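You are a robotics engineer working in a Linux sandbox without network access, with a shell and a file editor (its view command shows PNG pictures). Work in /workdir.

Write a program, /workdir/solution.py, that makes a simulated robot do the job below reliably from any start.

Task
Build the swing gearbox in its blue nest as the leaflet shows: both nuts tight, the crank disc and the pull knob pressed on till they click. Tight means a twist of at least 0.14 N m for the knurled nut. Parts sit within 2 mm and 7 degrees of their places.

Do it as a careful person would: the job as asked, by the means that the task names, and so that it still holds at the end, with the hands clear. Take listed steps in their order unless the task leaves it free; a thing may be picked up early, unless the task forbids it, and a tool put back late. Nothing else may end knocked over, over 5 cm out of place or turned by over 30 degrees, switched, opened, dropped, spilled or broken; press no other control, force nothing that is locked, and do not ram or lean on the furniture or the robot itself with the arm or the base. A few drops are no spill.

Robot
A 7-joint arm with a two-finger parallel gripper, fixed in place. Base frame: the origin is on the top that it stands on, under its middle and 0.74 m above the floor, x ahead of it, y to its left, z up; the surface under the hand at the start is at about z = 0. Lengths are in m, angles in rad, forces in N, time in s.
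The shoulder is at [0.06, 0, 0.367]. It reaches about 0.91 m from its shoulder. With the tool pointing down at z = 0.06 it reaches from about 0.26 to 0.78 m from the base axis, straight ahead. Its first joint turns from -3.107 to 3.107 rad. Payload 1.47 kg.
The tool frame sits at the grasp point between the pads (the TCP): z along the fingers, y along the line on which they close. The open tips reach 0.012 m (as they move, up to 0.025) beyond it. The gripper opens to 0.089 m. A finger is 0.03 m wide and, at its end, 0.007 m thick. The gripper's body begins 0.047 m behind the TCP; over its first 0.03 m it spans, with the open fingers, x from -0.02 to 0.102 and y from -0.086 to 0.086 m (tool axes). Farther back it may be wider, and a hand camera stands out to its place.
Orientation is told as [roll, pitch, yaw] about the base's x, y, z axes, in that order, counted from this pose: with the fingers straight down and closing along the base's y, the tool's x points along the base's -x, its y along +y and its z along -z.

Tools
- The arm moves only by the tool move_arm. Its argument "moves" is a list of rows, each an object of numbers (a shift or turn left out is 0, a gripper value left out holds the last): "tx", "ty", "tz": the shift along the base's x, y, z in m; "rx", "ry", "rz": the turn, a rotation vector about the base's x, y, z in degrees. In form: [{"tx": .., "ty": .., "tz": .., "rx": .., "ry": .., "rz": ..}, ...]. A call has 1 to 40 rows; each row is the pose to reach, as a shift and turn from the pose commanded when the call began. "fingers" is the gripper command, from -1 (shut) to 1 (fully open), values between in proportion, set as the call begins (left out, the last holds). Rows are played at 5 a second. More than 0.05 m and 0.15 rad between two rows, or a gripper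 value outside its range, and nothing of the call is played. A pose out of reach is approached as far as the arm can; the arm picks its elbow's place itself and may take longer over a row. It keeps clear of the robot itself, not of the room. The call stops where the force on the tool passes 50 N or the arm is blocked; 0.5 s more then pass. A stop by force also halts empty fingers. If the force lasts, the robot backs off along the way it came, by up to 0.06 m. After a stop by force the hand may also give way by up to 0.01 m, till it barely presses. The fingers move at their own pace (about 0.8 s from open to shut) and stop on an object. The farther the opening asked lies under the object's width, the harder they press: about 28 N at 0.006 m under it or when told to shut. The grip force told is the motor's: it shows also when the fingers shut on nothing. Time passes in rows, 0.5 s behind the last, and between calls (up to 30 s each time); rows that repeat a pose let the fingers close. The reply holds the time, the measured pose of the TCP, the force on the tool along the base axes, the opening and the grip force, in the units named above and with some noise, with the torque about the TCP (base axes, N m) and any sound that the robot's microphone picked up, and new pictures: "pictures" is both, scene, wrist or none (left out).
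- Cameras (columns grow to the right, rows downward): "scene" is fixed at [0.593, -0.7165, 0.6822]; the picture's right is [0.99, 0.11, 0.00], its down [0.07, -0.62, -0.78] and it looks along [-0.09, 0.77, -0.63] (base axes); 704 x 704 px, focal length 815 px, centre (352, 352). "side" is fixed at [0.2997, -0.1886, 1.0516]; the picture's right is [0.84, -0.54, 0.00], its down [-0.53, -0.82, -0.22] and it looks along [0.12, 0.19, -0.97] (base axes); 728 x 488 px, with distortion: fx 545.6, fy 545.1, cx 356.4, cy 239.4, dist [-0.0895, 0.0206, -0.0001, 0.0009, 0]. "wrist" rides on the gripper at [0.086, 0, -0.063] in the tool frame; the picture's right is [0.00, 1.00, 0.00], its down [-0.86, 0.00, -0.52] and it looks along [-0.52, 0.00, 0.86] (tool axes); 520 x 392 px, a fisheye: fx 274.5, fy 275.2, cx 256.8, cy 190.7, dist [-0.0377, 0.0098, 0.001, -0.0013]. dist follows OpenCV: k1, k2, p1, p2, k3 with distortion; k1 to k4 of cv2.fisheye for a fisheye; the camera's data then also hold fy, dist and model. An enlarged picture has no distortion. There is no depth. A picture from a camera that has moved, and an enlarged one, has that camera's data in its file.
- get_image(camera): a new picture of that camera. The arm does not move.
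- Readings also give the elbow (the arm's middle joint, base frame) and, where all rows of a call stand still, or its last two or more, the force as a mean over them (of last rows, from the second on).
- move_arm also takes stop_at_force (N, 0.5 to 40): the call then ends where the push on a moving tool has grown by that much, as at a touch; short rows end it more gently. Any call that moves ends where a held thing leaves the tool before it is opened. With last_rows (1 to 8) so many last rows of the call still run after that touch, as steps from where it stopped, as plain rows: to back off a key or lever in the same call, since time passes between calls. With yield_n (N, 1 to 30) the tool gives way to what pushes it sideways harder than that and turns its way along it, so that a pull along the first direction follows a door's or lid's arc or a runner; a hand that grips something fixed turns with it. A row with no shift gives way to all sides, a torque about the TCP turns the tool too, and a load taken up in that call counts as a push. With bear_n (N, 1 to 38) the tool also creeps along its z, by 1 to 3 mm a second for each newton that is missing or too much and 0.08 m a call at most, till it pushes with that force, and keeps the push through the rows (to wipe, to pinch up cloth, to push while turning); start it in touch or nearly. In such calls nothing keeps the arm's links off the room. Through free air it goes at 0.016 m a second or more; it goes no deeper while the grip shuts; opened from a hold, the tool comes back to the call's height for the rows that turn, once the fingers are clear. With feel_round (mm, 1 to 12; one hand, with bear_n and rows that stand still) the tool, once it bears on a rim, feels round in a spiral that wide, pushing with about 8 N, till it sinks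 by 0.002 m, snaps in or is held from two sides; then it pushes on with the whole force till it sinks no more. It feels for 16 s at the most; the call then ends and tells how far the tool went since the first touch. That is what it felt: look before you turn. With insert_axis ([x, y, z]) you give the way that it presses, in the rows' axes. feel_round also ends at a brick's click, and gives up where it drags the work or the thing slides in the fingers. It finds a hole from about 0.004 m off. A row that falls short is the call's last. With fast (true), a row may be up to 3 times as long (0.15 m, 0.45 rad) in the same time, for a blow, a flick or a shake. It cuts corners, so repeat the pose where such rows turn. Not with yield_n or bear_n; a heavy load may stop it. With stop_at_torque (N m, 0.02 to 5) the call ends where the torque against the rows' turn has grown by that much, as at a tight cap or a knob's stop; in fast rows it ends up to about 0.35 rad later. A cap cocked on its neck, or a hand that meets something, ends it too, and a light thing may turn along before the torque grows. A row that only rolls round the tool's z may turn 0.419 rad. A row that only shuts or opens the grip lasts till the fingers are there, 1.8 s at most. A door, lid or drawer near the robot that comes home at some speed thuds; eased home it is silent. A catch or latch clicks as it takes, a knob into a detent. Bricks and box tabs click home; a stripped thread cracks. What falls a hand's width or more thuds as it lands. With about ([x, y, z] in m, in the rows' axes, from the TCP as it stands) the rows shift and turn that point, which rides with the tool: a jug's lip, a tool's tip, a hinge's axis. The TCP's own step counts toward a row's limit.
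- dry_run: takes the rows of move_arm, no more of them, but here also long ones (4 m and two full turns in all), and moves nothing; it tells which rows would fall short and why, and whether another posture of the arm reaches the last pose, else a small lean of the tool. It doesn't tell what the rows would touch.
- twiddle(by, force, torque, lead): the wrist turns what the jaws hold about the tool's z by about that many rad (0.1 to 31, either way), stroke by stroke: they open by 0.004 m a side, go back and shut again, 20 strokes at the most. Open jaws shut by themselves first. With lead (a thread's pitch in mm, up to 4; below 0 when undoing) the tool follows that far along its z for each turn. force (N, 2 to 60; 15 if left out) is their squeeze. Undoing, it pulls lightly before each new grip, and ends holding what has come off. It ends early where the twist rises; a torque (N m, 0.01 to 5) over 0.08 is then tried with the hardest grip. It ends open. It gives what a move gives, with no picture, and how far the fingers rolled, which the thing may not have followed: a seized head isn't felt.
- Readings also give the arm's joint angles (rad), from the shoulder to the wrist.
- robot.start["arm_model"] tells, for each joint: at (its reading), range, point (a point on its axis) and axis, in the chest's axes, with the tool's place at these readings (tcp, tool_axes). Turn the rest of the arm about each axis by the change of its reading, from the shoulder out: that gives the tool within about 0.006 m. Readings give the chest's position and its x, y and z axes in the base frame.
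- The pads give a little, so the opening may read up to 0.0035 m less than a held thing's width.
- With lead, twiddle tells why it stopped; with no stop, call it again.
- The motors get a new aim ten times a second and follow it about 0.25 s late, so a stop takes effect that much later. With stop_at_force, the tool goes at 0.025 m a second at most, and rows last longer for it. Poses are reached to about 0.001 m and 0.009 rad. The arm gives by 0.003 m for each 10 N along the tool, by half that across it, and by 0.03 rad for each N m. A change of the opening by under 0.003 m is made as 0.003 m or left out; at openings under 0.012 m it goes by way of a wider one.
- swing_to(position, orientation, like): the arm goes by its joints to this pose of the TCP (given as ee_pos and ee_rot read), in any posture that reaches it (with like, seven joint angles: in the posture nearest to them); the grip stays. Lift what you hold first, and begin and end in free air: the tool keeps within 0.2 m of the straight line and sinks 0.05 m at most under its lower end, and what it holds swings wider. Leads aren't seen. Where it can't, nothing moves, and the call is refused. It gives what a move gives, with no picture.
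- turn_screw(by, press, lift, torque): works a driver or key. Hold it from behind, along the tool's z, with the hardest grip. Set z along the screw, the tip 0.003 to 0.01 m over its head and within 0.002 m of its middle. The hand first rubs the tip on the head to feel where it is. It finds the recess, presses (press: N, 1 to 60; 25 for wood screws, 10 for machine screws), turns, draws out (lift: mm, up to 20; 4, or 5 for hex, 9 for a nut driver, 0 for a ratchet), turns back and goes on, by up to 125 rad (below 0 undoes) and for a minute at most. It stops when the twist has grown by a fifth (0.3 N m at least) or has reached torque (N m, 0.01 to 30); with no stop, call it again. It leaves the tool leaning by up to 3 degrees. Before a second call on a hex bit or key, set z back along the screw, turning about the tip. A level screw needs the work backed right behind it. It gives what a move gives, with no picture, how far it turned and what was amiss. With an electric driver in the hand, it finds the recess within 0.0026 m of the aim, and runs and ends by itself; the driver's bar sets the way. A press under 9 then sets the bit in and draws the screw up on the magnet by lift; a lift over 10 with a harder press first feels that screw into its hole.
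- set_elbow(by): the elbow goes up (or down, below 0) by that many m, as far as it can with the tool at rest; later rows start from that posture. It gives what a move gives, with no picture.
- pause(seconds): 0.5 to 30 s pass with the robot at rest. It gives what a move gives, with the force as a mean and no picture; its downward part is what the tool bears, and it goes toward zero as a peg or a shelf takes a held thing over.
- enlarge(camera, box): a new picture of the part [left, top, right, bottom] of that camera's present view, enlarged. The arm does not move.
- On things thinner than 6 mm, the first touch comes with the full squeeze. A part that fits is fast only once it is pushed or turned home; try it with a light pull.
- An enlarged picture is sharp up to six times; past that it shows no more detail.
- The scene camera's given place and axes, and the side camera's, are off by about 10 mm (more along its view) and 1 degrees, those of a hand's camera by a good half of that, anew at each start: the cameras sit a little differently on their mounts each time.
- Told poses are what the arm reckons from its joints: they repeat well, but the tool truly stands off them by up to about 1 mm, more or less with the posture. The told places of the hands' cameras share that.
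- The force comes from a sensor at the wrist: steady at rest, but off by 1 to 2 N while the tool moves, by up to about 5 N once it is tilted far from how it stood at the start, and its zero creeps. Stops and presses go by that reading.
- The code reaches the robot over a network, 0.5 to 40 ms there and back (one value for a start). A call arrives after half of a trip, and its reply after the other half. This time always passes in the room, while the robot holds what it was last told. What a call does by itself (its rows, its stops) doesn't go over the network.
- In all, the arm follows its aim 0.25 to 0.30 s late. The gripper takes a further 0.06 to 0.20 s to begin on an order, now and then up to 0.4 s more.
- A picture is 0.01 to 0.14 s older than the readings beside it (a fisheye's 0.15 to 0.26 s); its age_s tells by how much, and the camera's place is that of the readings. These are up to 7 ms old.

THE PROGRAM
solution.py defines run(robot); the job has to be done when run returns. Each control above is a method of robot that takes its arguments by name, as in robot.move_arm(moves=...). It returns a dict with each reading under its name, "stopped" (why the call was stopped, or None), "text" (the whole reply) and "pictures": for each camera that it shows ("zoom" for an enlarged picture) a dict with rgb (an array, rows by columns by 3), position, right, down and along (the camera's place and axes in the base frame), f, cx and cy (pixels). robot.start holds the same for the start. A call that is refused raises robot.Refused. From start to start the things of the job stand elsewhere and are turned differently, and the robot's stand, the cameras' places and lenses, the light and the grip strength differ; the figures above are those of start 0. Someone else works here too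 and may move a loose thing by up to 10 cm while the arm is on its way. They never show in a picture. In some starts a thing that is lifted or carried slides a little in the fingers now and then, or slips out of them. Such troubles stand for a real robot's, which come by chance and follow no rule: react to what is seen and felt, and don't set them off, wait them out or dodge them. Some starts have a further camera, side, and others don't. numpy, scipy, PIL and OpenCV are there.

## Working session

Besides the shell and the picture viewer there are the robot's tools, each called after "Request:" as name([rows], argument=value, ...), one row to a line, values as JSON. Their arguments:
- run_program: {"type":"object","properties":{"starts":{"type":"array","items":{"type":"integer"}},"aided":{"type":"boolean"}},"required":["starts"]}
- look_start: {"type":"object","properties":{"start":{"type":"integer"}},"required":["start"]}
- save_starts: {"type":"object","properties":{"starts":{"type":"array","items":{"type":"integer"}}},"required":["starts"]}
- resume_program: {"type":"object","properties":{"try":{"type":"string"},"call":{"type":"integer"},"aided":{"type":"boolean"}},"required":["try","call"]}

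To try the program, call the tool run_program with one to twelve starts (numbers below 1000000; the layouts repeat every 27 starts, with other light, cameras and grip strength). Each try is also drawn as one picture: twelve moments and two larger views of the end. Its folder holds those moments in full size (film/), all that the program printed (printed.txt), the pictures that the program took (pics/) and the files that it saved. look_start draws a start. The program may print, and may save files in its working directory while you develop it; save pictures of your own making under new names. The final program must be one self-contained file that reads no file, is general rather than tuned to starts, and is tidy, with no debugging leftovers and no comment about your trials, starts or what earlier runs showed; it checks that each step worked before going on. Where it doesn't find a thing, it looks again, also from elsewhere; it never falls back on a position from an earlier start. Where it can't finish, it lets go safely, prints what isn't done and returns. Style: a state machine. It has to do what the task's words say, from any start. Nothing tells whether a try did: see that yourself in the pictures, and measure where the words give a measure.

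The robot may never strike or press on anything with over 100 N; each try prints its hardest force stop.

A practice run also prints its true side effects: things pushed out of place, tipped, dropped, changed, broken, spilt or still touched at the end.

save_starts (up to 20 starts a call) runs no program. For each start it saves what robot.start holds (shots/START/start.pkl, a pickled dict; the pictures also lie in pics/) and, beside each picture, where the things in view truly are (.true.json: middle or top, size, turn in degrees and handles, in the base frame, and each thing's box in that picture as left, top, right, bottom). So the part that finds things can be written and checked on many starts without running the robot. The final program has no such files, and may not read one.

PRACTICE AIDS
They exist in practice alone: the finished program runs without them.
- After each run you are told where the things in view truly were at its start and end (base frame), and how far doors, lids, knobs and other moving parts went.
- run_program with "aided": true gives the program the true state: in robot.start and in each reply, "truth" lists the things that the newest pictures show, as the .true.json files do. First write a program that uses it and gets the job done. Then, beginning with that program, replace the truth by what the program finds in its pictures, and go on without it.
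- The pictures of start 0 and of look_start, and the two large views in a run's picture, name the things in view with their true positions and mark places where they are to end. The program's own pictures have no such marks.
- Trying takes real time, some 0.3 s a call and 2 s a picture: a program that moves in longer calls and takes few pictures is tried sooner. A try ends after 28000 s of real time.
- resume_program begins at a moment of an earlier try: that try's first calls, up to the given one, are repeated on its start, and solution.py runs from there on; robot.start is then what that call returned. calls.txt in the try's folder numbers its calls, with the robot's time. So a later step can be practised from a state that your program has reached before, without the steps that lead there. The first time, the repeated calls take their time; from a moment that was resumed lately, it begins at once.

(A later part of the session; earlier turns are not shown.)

```bash
cd /workdir && ls -la . src dev runs && cat build.sh && wc -l src/*.py && cat dev/wrap.py
```

```text
.:
total 92
drwxr-xr-x  9 agent agent  4096 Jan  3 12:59 .
drwxr-xr-x 22 root  root   4096 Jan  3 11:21 ..
-rwxr-xr-x  1 agent agent   203 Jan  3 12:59 build.sh
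drwxr-xr-x  2 agent agent  4096 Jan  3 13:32 dev
-rw-r--r--  1 agent agent   669 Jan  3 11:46 mont.py
drwxr-xr-x  2 agent agent  4096 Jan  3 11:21 pics
drwxr-xr-x 25 agent agent  4096 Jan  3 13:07 runs
drwxr-xr-x 42 agent agent  4096 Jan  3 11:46 shots
-rw-r--r--  1 agent agent 48497 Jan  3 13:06 solution.py
drwxr-xr-x  2 agent agent  4096 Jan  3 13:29 src
drwxr-xr-x  3 agent agent  4096 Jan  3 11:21 start0
drwxr-xr-x  2 agent agent  4096 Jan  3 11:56 view

dev:
total 172
drwxr-xr-x 2 agent agent 4096 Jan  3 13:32 .
drwxr-xr-x 9 agent agent 4096 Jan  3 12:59 ..
-rw-r--r-- 1 agent agent 2757 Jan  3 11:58 ba0.py
-rw-r--r-- 1 agent agent 5149 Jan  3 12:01 base.py
-rw-r--r-- 1 agent agent  836 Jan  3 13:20 cache.py
-rw-r--r-- 1 agent agent 1213 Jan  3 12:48 colstat.py
-rw-r--r-- 1 agent agent  176 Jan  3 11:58 delta007.npy
-rw-r--r-- 1 agent agent 2559 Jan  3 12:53 dims.py
-rw-r--r-- 1 agent agent  989 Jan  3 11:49 e1.py
-rw-r--r-- 1 agent agent 2306 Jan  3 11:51 e2.py
-rw-r--r-- 1 agent agent 3305 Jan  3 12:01 e3.py
-rw-r--r-- 1 agent agent 5481 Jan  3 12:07 e4.py
-rw-r--r-- 1 agent agent 1046 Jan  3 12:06 layouts.py
-rw-r--r-- 1 agent agent 1660 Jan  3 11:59 lg.py
-rw-r--r-- 1 agent agent 2997 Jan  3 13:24 off.py
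-rw-r--r-- 1 agent agent  287 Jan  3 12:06 pr.sh
-rw-r--r-- 1 agent agent  197 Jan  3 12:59 r1.py
-rw-r--r-- 1 agent agent 1095 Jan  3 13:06 r2.py
-rw-r--r-- 1 agent agent  955 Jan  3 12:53 t_cal.py
-rw-r--r-- 1 agent agent 2237 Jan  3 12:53 t_dims.py
-rw-r--r-- 1 agent agent 3242 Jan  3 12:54 t_dims2.py
-rw-r--r-- 1 agent agent 2371 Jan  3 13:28 t_dims3.py
-rw-r--r-- 1 agent agent 2123 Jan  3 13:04 t_f.py
-rw-r--r-- 1 agent agent  712 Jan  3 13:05 t_f2.py
-rw-r--r-- 1 agent agent  923 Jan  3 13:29 t_id.py
-rw-r--r-- 1 agent agent  713 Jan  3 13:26 t_id2.py
-rw-r--r-- 1 agent agent  852 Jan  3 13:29 t_id3.py
-rw-r--r-- 1 agent agent  480 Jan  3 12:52 t_ik.py
-rw-r--r-- 1 agent agent  580 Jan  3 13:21 t_l2.py
-rw-r--r-- 1 agent agent  550 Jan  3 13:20 t_leads.py
-rw-r--r-- 1 agent agent 1108 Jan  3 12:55 t_nest.py
-rw-r--r-- 1 agent agent  251 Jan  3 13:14 t_ov.py
-rw-r--r-- 1 agent agent 1163 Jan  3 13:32 t_plan.py
-rw-r--r-- 1 agent agent 1261 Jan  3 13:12 t_rack.py
-rw-r--r-- 1 agent agent  964 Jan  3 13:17 t_reach.py
-rw-r--r-- 1 agent agent  677 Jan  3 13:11 t_show.py
-rw-r--r-- 1 agent agent  681 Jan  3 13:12 t_strip.py
-rw-r--r-- 1 agent agent 1074 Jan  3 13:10 t_sv.py
-rw-r--r-- 1 agent agent  703 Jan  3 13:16 t_tint.py
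-rw-r--r-- 1 agent agent  256 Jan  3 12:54 trim3.npy
-rw-r--r-- 1 agent agent 1559 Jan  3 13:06 wrap.py

runs:
total 100
drwxr-xr-x 25 agent agent 4096 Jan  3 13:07 .
drwxr-xr-x  9 agent agent 4096 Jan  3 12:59 ..
drwxr-xr-x  3 agent agent 4096 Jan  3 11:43 002_start1
drwxr-xr-x  4 agent agent 4096 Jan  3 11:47 004_start4
drwxr-xr-x  4 agent agent 4096 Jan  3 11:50 005_start3
drwxr-xr-x  4 agent agent 4096 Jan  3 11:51 006_start3
drwxr-xr-x  4 agent agent 4096 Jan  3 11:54 007_start3
drwxr-xr-x  4 agent agent 4096 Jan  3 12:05 008_start23
drwxr-xr-x  4 agent agent 4096 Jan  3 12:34 009_start0
drwxr-xr-x  4 agent agent 4096 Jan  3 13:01 010_start13
drwxr-xr-x  4 agent agent 4096 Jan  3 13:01 010_start2
drwxr-xr-x  4 agent agent 4096 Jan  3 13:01 010_start5
drwxr-xr-x  4 agent agent 4096 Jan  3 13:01 010_start8
drwxr-xr-x  4 agent agent 4096 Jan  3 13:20 011_start30
drwxr-xr-x  4 agent agent 4096 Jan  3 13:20 011_start33
drwxr-xr-x  4 agent agent 4096 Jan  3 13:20 011_start34
drwxr-xr-x  4 agent agent 4096 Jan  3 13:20 011_start35
drwxr-xr-x  4 agent agent 4096 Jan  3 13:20 011_start37
drwxr-xr-x  4 agent agent 4096 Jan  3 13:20 011_start40
drwxr-xr-x  4 agent agent 4096 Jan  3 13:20 011_start41
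drwxr-xr-x  4 agent agent 4096 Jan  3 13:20 011_start42
drwxr-xr-x  4 agent agent 4096 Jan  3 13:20 011_start43
drwxr-xr-x  4 agent agent 4096 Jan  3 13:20 011_start45
drwxr-xr-x  4 agent agent 4096 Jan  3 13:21 011_start48
drwxr-xr-x  4 agent agent 4096 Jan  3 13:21 011_start52

src:
total 108
drwxr-xr-x 2 agent agent  4096 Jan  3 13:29 .
drwxr-xr-x 9 agent agent  4096 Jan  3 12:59 ..
-rw-r--r-- 1 agent agent  7879 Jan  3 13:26 a_geo.py
-rw-r--r-- 1 agent agent 11328 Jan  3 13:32 b_models.py
-rw-r--r-- 1 agent agent 14735 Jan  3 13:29 c_vis.py
-rw-r--r-- 1 agent agent 13364 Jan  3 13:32 d_arm.py
-rw-r--r-- 1 agent agent  4921 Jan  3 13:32 e_eyes.py
-rw-r--r-- 1 agent agent  9381 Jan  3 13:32 f_bench.py
-rw-r--r-- 1 agent agent  6707 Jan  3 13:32 g_plan.py
-rw-r--r-- 1 agent agent 18461 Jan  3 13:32 h_job.py
#!/bin/sh
cd /workdir
cat src/[a-z]_*.py > solution.py
if [ -n "$1" ]; then cat dev/wrap.py dev/$1.py >> solution.py; fi
python -c "import ast;ast.parse(open('solution.py').read())" && wc -l solution.py
  208 src/a_geo.py
  196 src/b_models.py
  281 src/c_vis.py
  259 src/d_arm.py
   93 src/e_eyes.py
  159 src/f_bench.py
  112 src/g_plan.py
  388 src/h_job.py
 1696 total


VERBOSE = False
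import pickle, time, traceback
np.set_printoptions(precision=4, suppress=True, linewidth=200)
class Spy:
    def __init__(s, robot):
        s.r = robot; s.start = robot.start; s.Refused = robot.Refused; s.log = [('start', {}, dict(robot.start))]; s.t0 = time.time(); s.truth = robot.start.get('truth', [])
    def __getattr__(s, name):
        f = getattr(s.r, name)
        def call(**kw):
            t = time.time()
            try: r = f(**kw)
            except s.Refused as e:
                print('  REFUSED', name, e); s.log.append((name, kw, {'refused': str(e)})); raise
            s.log.append((name, kw, dict(r)))
            if 'truth' in r and r.get('pictures'): s.truth = r['truth']
            if "ee_pos" in r and (VERBOSE or r["stopped"]):
                k = {a: (round(b, 3) if isinstance(b, float) else b) for a, b in kw.items() if a not in ('moves', 'position', 'orientation', 'like')}
                x = {a: r[a] for a in ('heard', 'mean force', 'fingers rolled', 'strokes') if a in r}
                q = ' like-q %s' % np.round(np.array(kw['like']) - r['joint angles'], 2) if 'like' in kw else ''
                print(f"  #{len(s.log)-1} {name[:5]}{len(kw.get('moves', [])) or ''} {k or ''} t{r['clock']} w{time.time()-s.t0:.0f} p{r['ee_pos']} r{r['ee_rot']} F{r['wrist_force']} o{r['opening']} g{r['gripper_force']} {x or ''}", (r['stopped'] or '')[:70], (str(np.round(r['joint angles'], 2)) + q) if q else '')
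            return r
        return call
    def save(s): pickle.dump(s.log, open('log.pkl', 'wb'))
```

```bash
cd /workdir && cat src/a_geo.py src/b_models.py
```

```text
"""Builds the swing gearbox in its nest.

A state machine (class Job) surveys the bench, then takes each part through
find -> pick -> carry -> seat -> fasten -> check. Things are measured by fitting
the edges of simple solid models to the hand camera's pictures.
Poses are 4 x 4 matrices in the base frame; shapes are written in mm.
"""
import copy
import itertools
from dataclasses import dataclass, field

import cv2
import numpy as np
from scipy.optimize import least_squares, linprog
from scipy.spatial.transform import Rotation

MM = 1e-3
DEG = np.pi / 180
X, Y, Z = np.eye(3)
DOWN = np.diag([-1.0, 1.0, -1.0, 1.0])
SHOULDER = np.array([0.06, 0.0, 0.367])
FULL_OPENING = 0.089


# ---------------------------------------------------------------- geometry

def wrap(angle):
    return (angle + np.pi) % (2 * np.pi) - np.pi


def unit(v):
    return v / np.maximum(np.linalg.norm(v, axis=-1, keepdims=True), 1e-12)


def pose(at=(0, 0, 0), turn=(0, 0, 0)):
    """The pose with this position and this rotation vector."""
    T = np.eye(4)
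    T[:3, :3] = cv2.Rodrigues(np.array(turn, float))[0]
    T[:3, 3] = at
    return T


def frame(x, y, z, at):
    T = np.eye(4)
    T[:3] = np.column_stack([x, y, z, at])
    return T


def flat(x, y, z=0.0, yaw=0.0):
    return pose((x, y, z), (0, 0, yaw))


def along(axis, at):
    """A pose whose z is this axis, by the least turn from upright."""
    hinge = np.cross(Z, axis)
    hinge = unit(hinge) if np.linalg.norm(hinge) > 1e-6 else X
    return pose(at, hinge * angle_between(Z, axis))


def inverse(T):
    return np.linalg.inv(T)


def apply(T, points):
    return np.asarray(points) @ T[:3, :3].T + T[:3, 3]


def shifted(T, by):
    return pose(by) @ T


def turned(T, turn, about=None):
    """T, turned by a rotation vector in the base's axes about a point (its own origin)."""
    about = T[:3, 3] if about is None else about
    return pose(about, turn) @ pose(-about) @ T


def turn_between(A, B):
    return Rotation.from_matrix(B[:3, :3] @ A[:3, :3].T).as_rotvec()


def angle_between(a, b):
    return np.arctan2(np.linalg.norm(np.cross(a, b)), np.dot(a, b))


def twist_between(A, B):
    return np.linalg.norm(turn_between(A, B))


def gap_between(A, B):
    return np.linalg.norm(A[:3, 3] - B[:3, 3])


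def yaw_of(T):
    return np.arctan2(T[1, 0], T[0, 0])


def outward(point):
    """The level direction from the robot's column to a point."""
    return unit((point - SHOULDER) * [1, 1, 0])


def piece(z0, z1, r=0.0, top=None, size=None, at=(0, 0), hole=False, crisp=True):
    """An upright cylinder or cone (radius r to top), or a box (size) with corners of radius r.

    Only the edges of crisp pieces are looked for in pictures.
    """
    core = (0, 0) if size is None else np.array(size) / 2 - r
    return np.r_[np.r_[at, core, r, r if top is None else top, z0, z1] * MM, hole, crisp]


class Shape:
    """A rigid thing: the union of its pieces, less those that are holes."""

    def __init__(self, *pieces):
        self.pieces = np.array(pieces)
        self.hole, self.crisp = self.pieces[:, 8:].T > 0
        rims = [[self.rim(p, p[4], p[6]), self.rim(p, p[5], p[7])] for p in self.pieces]
        self.hulls = [np.vstack([low[0], high[0]]) for (low, high), p in zip(rims, self.pieces) if not p[8]]
        self.rim_points, self.rim_tangents = map(np.vstack, zip(*itertools.chain(*itertools.compress(rims, self.crisp))))
        self.points = np.vstack(self.hulls)
        self.low, self.high = self.points.min(0), self.points.max(0)
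        self.middle = (self.low + self.high) / 2
        self.radius = np.linalg.norm(self.points - self.middle, axis=1).max()

    @staticmethod
    def rim(p, r, z):
        """Points and tangents round a piece's outline."""
        step = max(1.2 * MM, (4 * (p[2] + p[3]) + 2 * np.pi * r) / 130)
        points, tangents = [], []
        for k, sign in enumerate([(1, 1), (-1, 1), (-1, -1), (1, -1)]):
            corner = np.r_[p[:2] + p[2:4] * sign, z]
            count = max(3, round(np.pi / 2 * r / step)) if r > 0 else 0
            for a in (k + (np.arange(count) + 0.5) / max(count, 1)) * np.pi / 2:
                points.append(corner + r * np.array([np.cos(a), np.sin(a), 0]))
                tangents.append([-np.sin(a), np.cos(a), 0])
            a = (k + 1) * np.pi / 2
            normal, tangent = np.array([np.cos(a), np.sin(a), 0]), np.array([-np.sin(a), np.cos(a), 0])
            length = 2 * p[2 + k % 2]
            for s in np.linspace(0, length, int(np.ceil(length / step)) + 1)[:-1]:
                points.append(corner + r * normal + s * tangent)
                tangents.append(tangent)
        return np.array(points), np.array(tangents)

    def distance(self, points):
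        """Signed distance from points, in the shape's axes, to its surface."""
        x, y, z = np.moveaxis(np.asarray(points, np.float32), -1, 0)
        solid, hollow = np.full(x.shape, 9.0, np.float32), -9.0
        for cx, cy, hx, hy, r0, r1, z0, z1, hole, _ in self.pieces.tolist():
            dx, dy = np.abs(x - cx) - hx, np.abs(y - cy) - hy
            side = np.hypot(np.maximum(dx, 0), np.maximum(dy, 0)) + np.minimum(np.maximum(dx, dy), 0) - r0
            if r1 != r0:
                side -= (r1 - r0) * np.clip((z - z0) / (z1 - z0), 0, 1)
            if hole:
                hollow = np.maximum(hollow, -np.maximum(side, z0 - z))
                continue
            end = np.maximum(z0 - z, z - z1)
            outside = np.hypot(np.maximum(side, 0), np.maximum(end, 0))
            solid = np.minimum(solid, outside + np.minimum(np.maximum(side, end), 0))
        return np.maximum(solid, hollow)

    def edges(self, eye):
        """Points and tangents of the rims and of the upright outlines seen from an eye."""
        points, tangents = [self.rim_points], [self.rim_tangents]
        for p in self.pieces[self.crisp & ~self.hole]:
            s = np.linspace(0, 1, int(np.clip((p[7] - p[6]) / MM, 1, 14)) + 2)[1:-1, None]
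            for sign in np.array([(1, 1), (-1, 1), (-1, -1), (1, -1)]):
                corner = p[:2] + p[2:4] * sign
                sight = eye[:2] - corner
                spread = np.arccos(min(1.0, p[4] / max(np.linalg.norm(sight), 1e-9)))
                for a in np.arctan2(sight[1], sight[0]) + np.array([-spread, spread])[:1 + (p[4] > 0)]:
                    normal = np.array([np.cos(a), np.sin(a)])
                    if p[4] == 0 or np.all(normal * sign > 0):
                        low, high = np.r_[corner + p[4] * normal, p[6]], np.r_[corner + p[5] * normal, p[7]]
                        points.append(low + s * (high - low))
                        tangents.append(np.tile(unit(high - low), (len(s), 1)))
        return np.vstack(points), np.vstack(tangents)

    def hides(self, points, eye, slack):
        """Which points have the shape, grown by slack, between them and the eye."""
        way = eye - points
        length = np.linalg.norm(way, axis=1)
        way = way / length[:, None] + 1e-9
        a, b = (self.low - slack - points) / way, (self.high + slack - points) / way
        enter, leave = np.maximum(np.minimum(a, b).max(1), 0), np.minimum(np.maximum(a, b).min(1), length)
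        hidden = leave > enter
        steps = np.r_[np.geomspace(0.004, 0.12, 9), np.linspace(0.16, 0.98, 17)]
        t = enter[hidden, None] + (leave - enter)[hidden, None] * steps
        hidden[hidden] = (self.distance(points[hidden, None] + t[..., None] * way[hidden, None]) < slack).any(1)
        return hidden


@dataclass
class Body:
    """A shape at a pose."""
    shape: Shape
    pose: np.ndarray

    def distance(self, points):
        return self.shape.distance(apply(inverse(self.pose), points))

    @property
    def middle(self):
        return apply(self.pose, self.shape.middle)

    @property
    def points(self):
        return apply(self.pose, self.shape.points)


# ---------------------------------------------------------------- the things

# The plate's frame: origin on the bench under its middle, x along it away from the worm.
PINS = {'white': (-26, 0), 'idler': (0, 0), 'crank': (26, 0)}
STUDS = [(-9, -21.5), (47, 19)]
CRADLE_X, PLATE_TOP, PIN_TOP, STUD_TOP, COVER_TOP = -44.8, 14, 29.2, 47, 39

NEST = Shape(piece(0, 7.6, size=(171.4, 85.7)), piece(7.6, 15.95, size=(140.4, 82.5)),
             piece(8, 15.95, size=(118.5, 60.4), hole=True))
PLATE = Shape(piece(8, PLATE_TOP, 5.8, size=(115.6, 57.5)),
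              *[p for at in PINS.values() for p in (piece(PLATE_TOP, PIN_TOP - 1, 2, at=at),
                                                    piece(PIN_TOP - 1, PIN_TOP, 2, top=1, at=at))],
              *[p for at in STUDS for p in (piece(PLATE_TOP, STUD_TOP - 1, 2.45, at=at),
                                            piece(STUD_TOP - 1, STUD_TOP, 2.45, top=1.45, at=at))],
              *[piece(PLATE_TOP, 25.4, size=(12.8, 4), at=(CRADLE_X, y)) for y in (-14.8, 14.8)],
              *[piece(25.4, 32.4, size=(3, 4), at=(CRADLE_X + x, y)) for x in (-4.9, 4.9) for y in (-14.8, 14.8)])
RACKS = Shape(piece(0, 6, size=(180, 52), at=(-220, 50)), piece(0, 6, size=(48, 52), at=(-170, -60)),
              *[piece(6, 21, 2, at=(-220 + x, 50)) for x in (-57, 0, 57)],
              *[piece(6, 24, size=(12.8, 4), at=(-170, -60 + y)) for y in (-14.8, 14.8)])
WORKSPACE = Shape(piece(0, 50, size=(124, 66)))
# The leaflet's frame: origin in the middle of its foot, y towards its back, where the bench ends.
LEAFLET = Body(Shape(piece(-2, 0, size=(420, 297), at=(0, 148.5))), pose(turn=X * 63.2 * DEG))
LEAFLET_BACK = Shape(piece(0, 4, size=(420, 193), at=(0, 96.5)), piece(0, 200, size=(300, 80), at=(0, 150)),
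                     piece(0, 700, size=(1200, 100), at=(0, 270)))
ROBOT = [Body(Shape(piece(55, 100, size=(274, 344), at=(0, 50)), piece(0, 60, 100)), pose()),
         Body(Shape(piece(100, 112, 63, at=(60, 0)), piece(100, 430, 50, at=(60, 0))), pose()),
         Body(Shape(piece(100, 1200, 30, at=(-105, 168))), pose())]

WORM = Shape(piece(-20.7, -11, 2.4), piece(11, 20.7, 2.4), piece(-12.2, 12.2, 4.2, crisp=False))
CRANK = Shape(piece(0.2, 4.7, 19.3), piece(4.7, 17.8, 5.95), piece(17.8, 25.4, 4.5), piece(25.4, 33.2, 3),
              piece(33.2, 34, 3, top=2.3))
IDLER = Shape(piece(0.2, 7, 8.4), piece(7, 9.9, 18.3), piece(9.9, 19, 5.85), piece(15, 19, 2.1, hole=True))
WHITE = Shape(piece(0.2, 11.5, 8.4), piece(11.5, 18, 14.25), piece(18, 25.5, 4.5), piece(25.5, 35.3, 3),
              piece(35.3, 36.1, 3, top=2.3))
COVER = Shape(piece(0, 25, 6.2, size=(116, 58)), piece(25, 26.4, size=(12, 24), at=(-47, 0)),
              *[piece(22.5, 25, 4.9, at=PINS[name], hole=True) for name in ('white', 'crank')],
              *[piece(22.5, 25, 2.8, at=at, hole=True) for at in STUDS])
NUT = Shape(piece(0.1, 3.3, 5.5), piece(3.3, 12, 8.35), piece(0, 12, 2.8, hole=True))
KNOB = Shape(piece(0.2, 10, 6), piece(10, 18, 9.5), piece(18, 20, 9.5, top=7.5))
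DISC = Shape(piece(0.2, 9.5, 12.5), piece(9.5, 11, 12.5, top=11), piece(11, 18, 2, at=(8, 0)))


def fingertip(opening):
    """How far the fingertips reach beyond the tool's origin."""
    return np.sqrt(0.055 ** 2 - (opening / 2 - 0.009) ** 2) - 0.0299


def fingers_shape(opening):
    """The ends of the fingers, exactly enough to measure by, in the tool's frame."""
    half, tip = opening / 2 / MM, fingertip(opening) / MM - 1.2
    return Shape(*[piece(tip - length, tip, size=(29.1, thick), at=(0, side * (half + out)))
                   for side in (-1, 1) for length, thick, out in [(15, 4.8, 5.2), (40, 2.8, 1.4)]])


def hand_shape(opening):
    """The parts of the hand that can hide things from its camera, in the tool's frame."""
    half, tip = opening / 2 / MM, fingertip(opening) / MM
    pieces = [piece(-110, -47, size=(42, 104))]
    for side in (-1, 1):
        pieces += [piece(tip - 17, tip - 1, size=(32, 7), at=(0, side * (half + 3.5))),
                   piece(tip - 50, tip - 17, size=(32, 13), at=(0, side * (half + 6.5))),
                   piece(tip - 66, tip - 48, size=(38, 26), at=(0, side * (half + 15))),
                   piece(tip - 95, tip - 64, size=(38, 42), at=(0, side * (half + 22)))]
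    return Shape(*pieces)


def hand_balls(opening):
    """Balls (x, y, z, radius) that cover the hand, in the tool's frame."""
    half, tip = opening / 2 / MM, fingertip(opening) / MM
    balls = [(x, side * (half + out), tip, 0) for x in (-14.5, 14.5) for side in (-1, 1) for out in (0, 7)]
    for back, out, radius, xs in [(3.5, 3.5, 3.5, (-12, -8, -4, 0, 4, 8, 12)), (10, 3.5, 3.5, (-12.5, -6, 0, 6, 12.5)),
                                  (22, 6, 6, (-11, -4, 4, 11)), (34, 6, 6, (-11, 0, 11)), (46, 7, 7, (-10, 10)),
                                  (58, 15, 13, (-7, 7)), (74, 28, 14, (-6, 6))]:
        balls += [(x, side * (half + out), tip - back, radius) for x in xs for side in (-1, 1)]
    balls += [(0, y, -69, 23) for y in (-28, 0, 28)] + [(0, y, -100, 37) for y in (-20, 20)]
    balls += [(0, 0, -140, 48), (0, 0, -175, 57), (0, 0, -215, 50), (87, 0, -66, 23), (60, 0, -95, 14),
              (-47, 0, -93, 26), (-47, 0, -122, 26)]
    return np.array(balls) * MM


def room(tools, opening, bodies, floor=-1.0, load=None):
    """The least gap between the hand with its load, at each pose, and these bodies or a level floor."""
    tools, balls = np.asarray(tools), hand_balls(opening)
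    if load is not None:
        points = load.points[::max(1, len(load.points) // 50)]
        balls = np.vstack([balls, np.c_[points, np.zeros(len(points))]])
    centres = balls[:, :3] @ tools[:, :3, :3].transpose(0, 2, 1) + tools[:, None, :3, 3]
    gaps = centres[..., 2] - floor
    for body in bodies:
        gaps = np.minimum(gaps, body.distance(centres))
    return (gaps - balls[:, 3]).min(1)


@dataclass
class Grip:
    """A way to hold a part. The point pinched and the tool's pose are in the part's frame."""
    width: float
    middle: np.ndarray
    tool: np.ndarray
    pitch: float
    cost: float


def grips(shape, width, height, length, reach, cost=0.0, turn=(0, 0, 0),
          pitches=(0, 3, 8, 14, 22, 32, 45, 60, 75, 90, 105, 120, 135)):
    """The grips that pinch a part along an upright line of this length, with the tips about reach past its middle."""
    middle, tip = pose(height * MM * Z, turn), fingertip(width * MM)
    line = apply(middle, np.outer(np.linspace(-0.5, 0.5, 21) * length * MM, Z))
    wider = [Body(Shape(p), pose()) for p in shape.pieces if p[4] > (width / 2 + 0.5) * MM]
    found = []
    for pitch, slide, share in itertools.product({s * p for p in pitches for s in (1, -1)}, (0, -6, 6, -11, 11),
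                                                 (1, 0.55, 0.1)):
        tool = middle @ pose(turn=Y * pitch * DEG) @ DOWN @ pose((slide * MM, 0, share * reach * MM - tip))
        x, _, z = apply(inverse(tool), line).T
        covered = np.mean((np.abs(x) < 14 * MM) & (z < tip - 0.5 * MM))
        if covered > 0.4 and room([tool], width * MM, wider)[0] > MM:
            found.append(Grip(width * MM, middle[:3, 3], tool, abs(pitch) * DEG,
                              cost + 3 * (1 - covered) + 0.5 * (1 - share) + 0.05 * abs(slide) + 0.03 * abs(pitch)))
    return found


SPINS = np.array([flat(0, 0, 0, a * DEG) for a in range(0, 360, 10)])


@dataclass
class Kind:
    """A kind of part. From above it shows its colour at the height face, over this outline (a diameter, or sides)."""
    name: str
    shape: Shape
    colour: str
    face: float
    outline: tuple
    grips: list
    falls: tuple = ()                           # the tilts at which it can lie when it has fallen over
    symmetry: np.ndarray = field(default_factory=SPINS.copy)        # the turns that leave it the same to grip
    mark: tuple = ()                            # points that are redder (1) or less red (-1) than the rest
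    rest: tuple = (0, 0, 0)                     # how it is turned when it lies as it should
    shiny: bool = False                         # whether highlights would pass for its edges

    def lying(self, place, tilt=0.0):
        """The part at rest on a level surface, with its middle over a place."""
        body = Body(self.shape, pose(turn=Y * tilt * DEG) @ pose(turn=self.rest))
        return Body(self.shape, place @ shifted(body.pose, -np.r_[body.middle[:2], body.points[:, 2].min()]))

    def tilt(self, T):
        """How far a pose is tilted from the way the part should lie."""
        return abs(angle_between(T[:3, 2], Z) - np.linalg.norm(self.rest))

    def misturn(self, a, b=0):
        """The demerit of seating the part in the symmetric turn a when its mark asks for the turn b."""
        angle = abs(wrap((a - b) * 2 * np.pi / len(self.symmetry))) if self.mark else 0.0
        return 0.15 * angle / DEG if angle < 25 * DEG else np.inf


WORM_KIND = Kind('steel worm', WORM, 'grey', 4, (42, 8),
                 grips(WORM, 42, 0, 5, 3, turn=X * 90 * DEG, pitches=(0,))
                 + grips(WORM, 8.4, 0, 24, 3, pitches=(90,)),
                 symmetry=np.vstack([SPINS, SPINS @ pose(turn=X * np.pi)]), rest=Y * 90 * DEG, shiny=True)
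CRANK_KIND = Kind('black crank gear', CRANK, 'black', 4, (38,),
                  grips(CRANK, 11.9, 11.4, 12, 4.9) + grips(CRANK, 38.6, 2.7, 4.6, 1.5, cost=3), (119,))
IDLER_KIND = Kind('yellow idler gear', IDLER, 'yellow', 9, (36,),
                  grips(IDLER, 12, 14.7, 8, 3.4) + grips(IDLER, 36.7, 8.2, 3.5, 4, cost=3), (32, 144, 180))
WHITE_KIND = Kind('white gear', WHITE, 'white', 16, (28,),
                  grips(WHITE, 9, 22, 7, 2.4) + grips(WHITE, 28.7, 14.7, 6.5, 4, cost=3), (28, 122))
COVER_KIND = Kind('cover', COVER, 'grey', 14, (122, 66), grips(COVER, 58, 17, 16, 8), (180,),
                  symmetry=SPINS[::18], mark=(1, [(-47, y, 26.4) for y in (-8, 0, 8)]))
NUT_KIND = Kind('knurled nut', NUT, 'yellow', 8, (17,), grips(NUT, 16.7, 8, 8, 3.5), (90, 180))
KNOB_KIND = Kind('pull knob', KNOB, 'blue', 15, (20,), grips(KNOB, 19, 14, 8, 5), (70, 90, 180))
DISC_KIND = Kind('crank disc', DISC, 'red', 7, (25,), grips(DISC, 25, 5.5, 8, 3.3), (90, 155),
                 mark=(-1, [(8, y, z) for y in (-1, 0, 1) for z in (12, 14.5, 17)]))


@dataclass
class Step:
    """One step of the leaflet. Heights are in mm above the part's seat."""
    kind: Kind
    seat: np.ndarray                            # its pose in the plate's frame
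    entry: float                                # where it first meets what it goes on
    landing: float = 0.0                        # where it comes to rest before it is fastened
    fastening: str = ''


def seat_at(place, height, turn=(0, 0, 0)):
    return pose(np.r_[place, height] * MM, turn)


STEPS = [Step(WORM_KIND, seat_at((CRADLE_X, 0), 28.2, X * 90 * DEG), 8.5),
         Step(CRANK_KIND, seat_at(PINS['crank'], PLATE_TOP), 15.5),
         Step(IDLER_KIND, seat_at(PINS['idler'], PLATE_TOP), 15.5),
         Step(WHITE_KIND, seat_at(PINS['white'], PLATE_TOP), 15.5),
         Step(COVER_KIND, seat_at((0, 0), PLATE_TOP), 14),
         *[Step(NUT_KIND, seat_at(stud, COVER_TOP), 8, 4.7, 'screw') for stud in STUDS],
         Step(KNOB_KIND, seat_at(PINS['white'], 42), 8.5, 1, 'press'),
         Step(DISC_KIND, seat_at(PINS['crank'], 42), 6.5, 1, 'press')]
```

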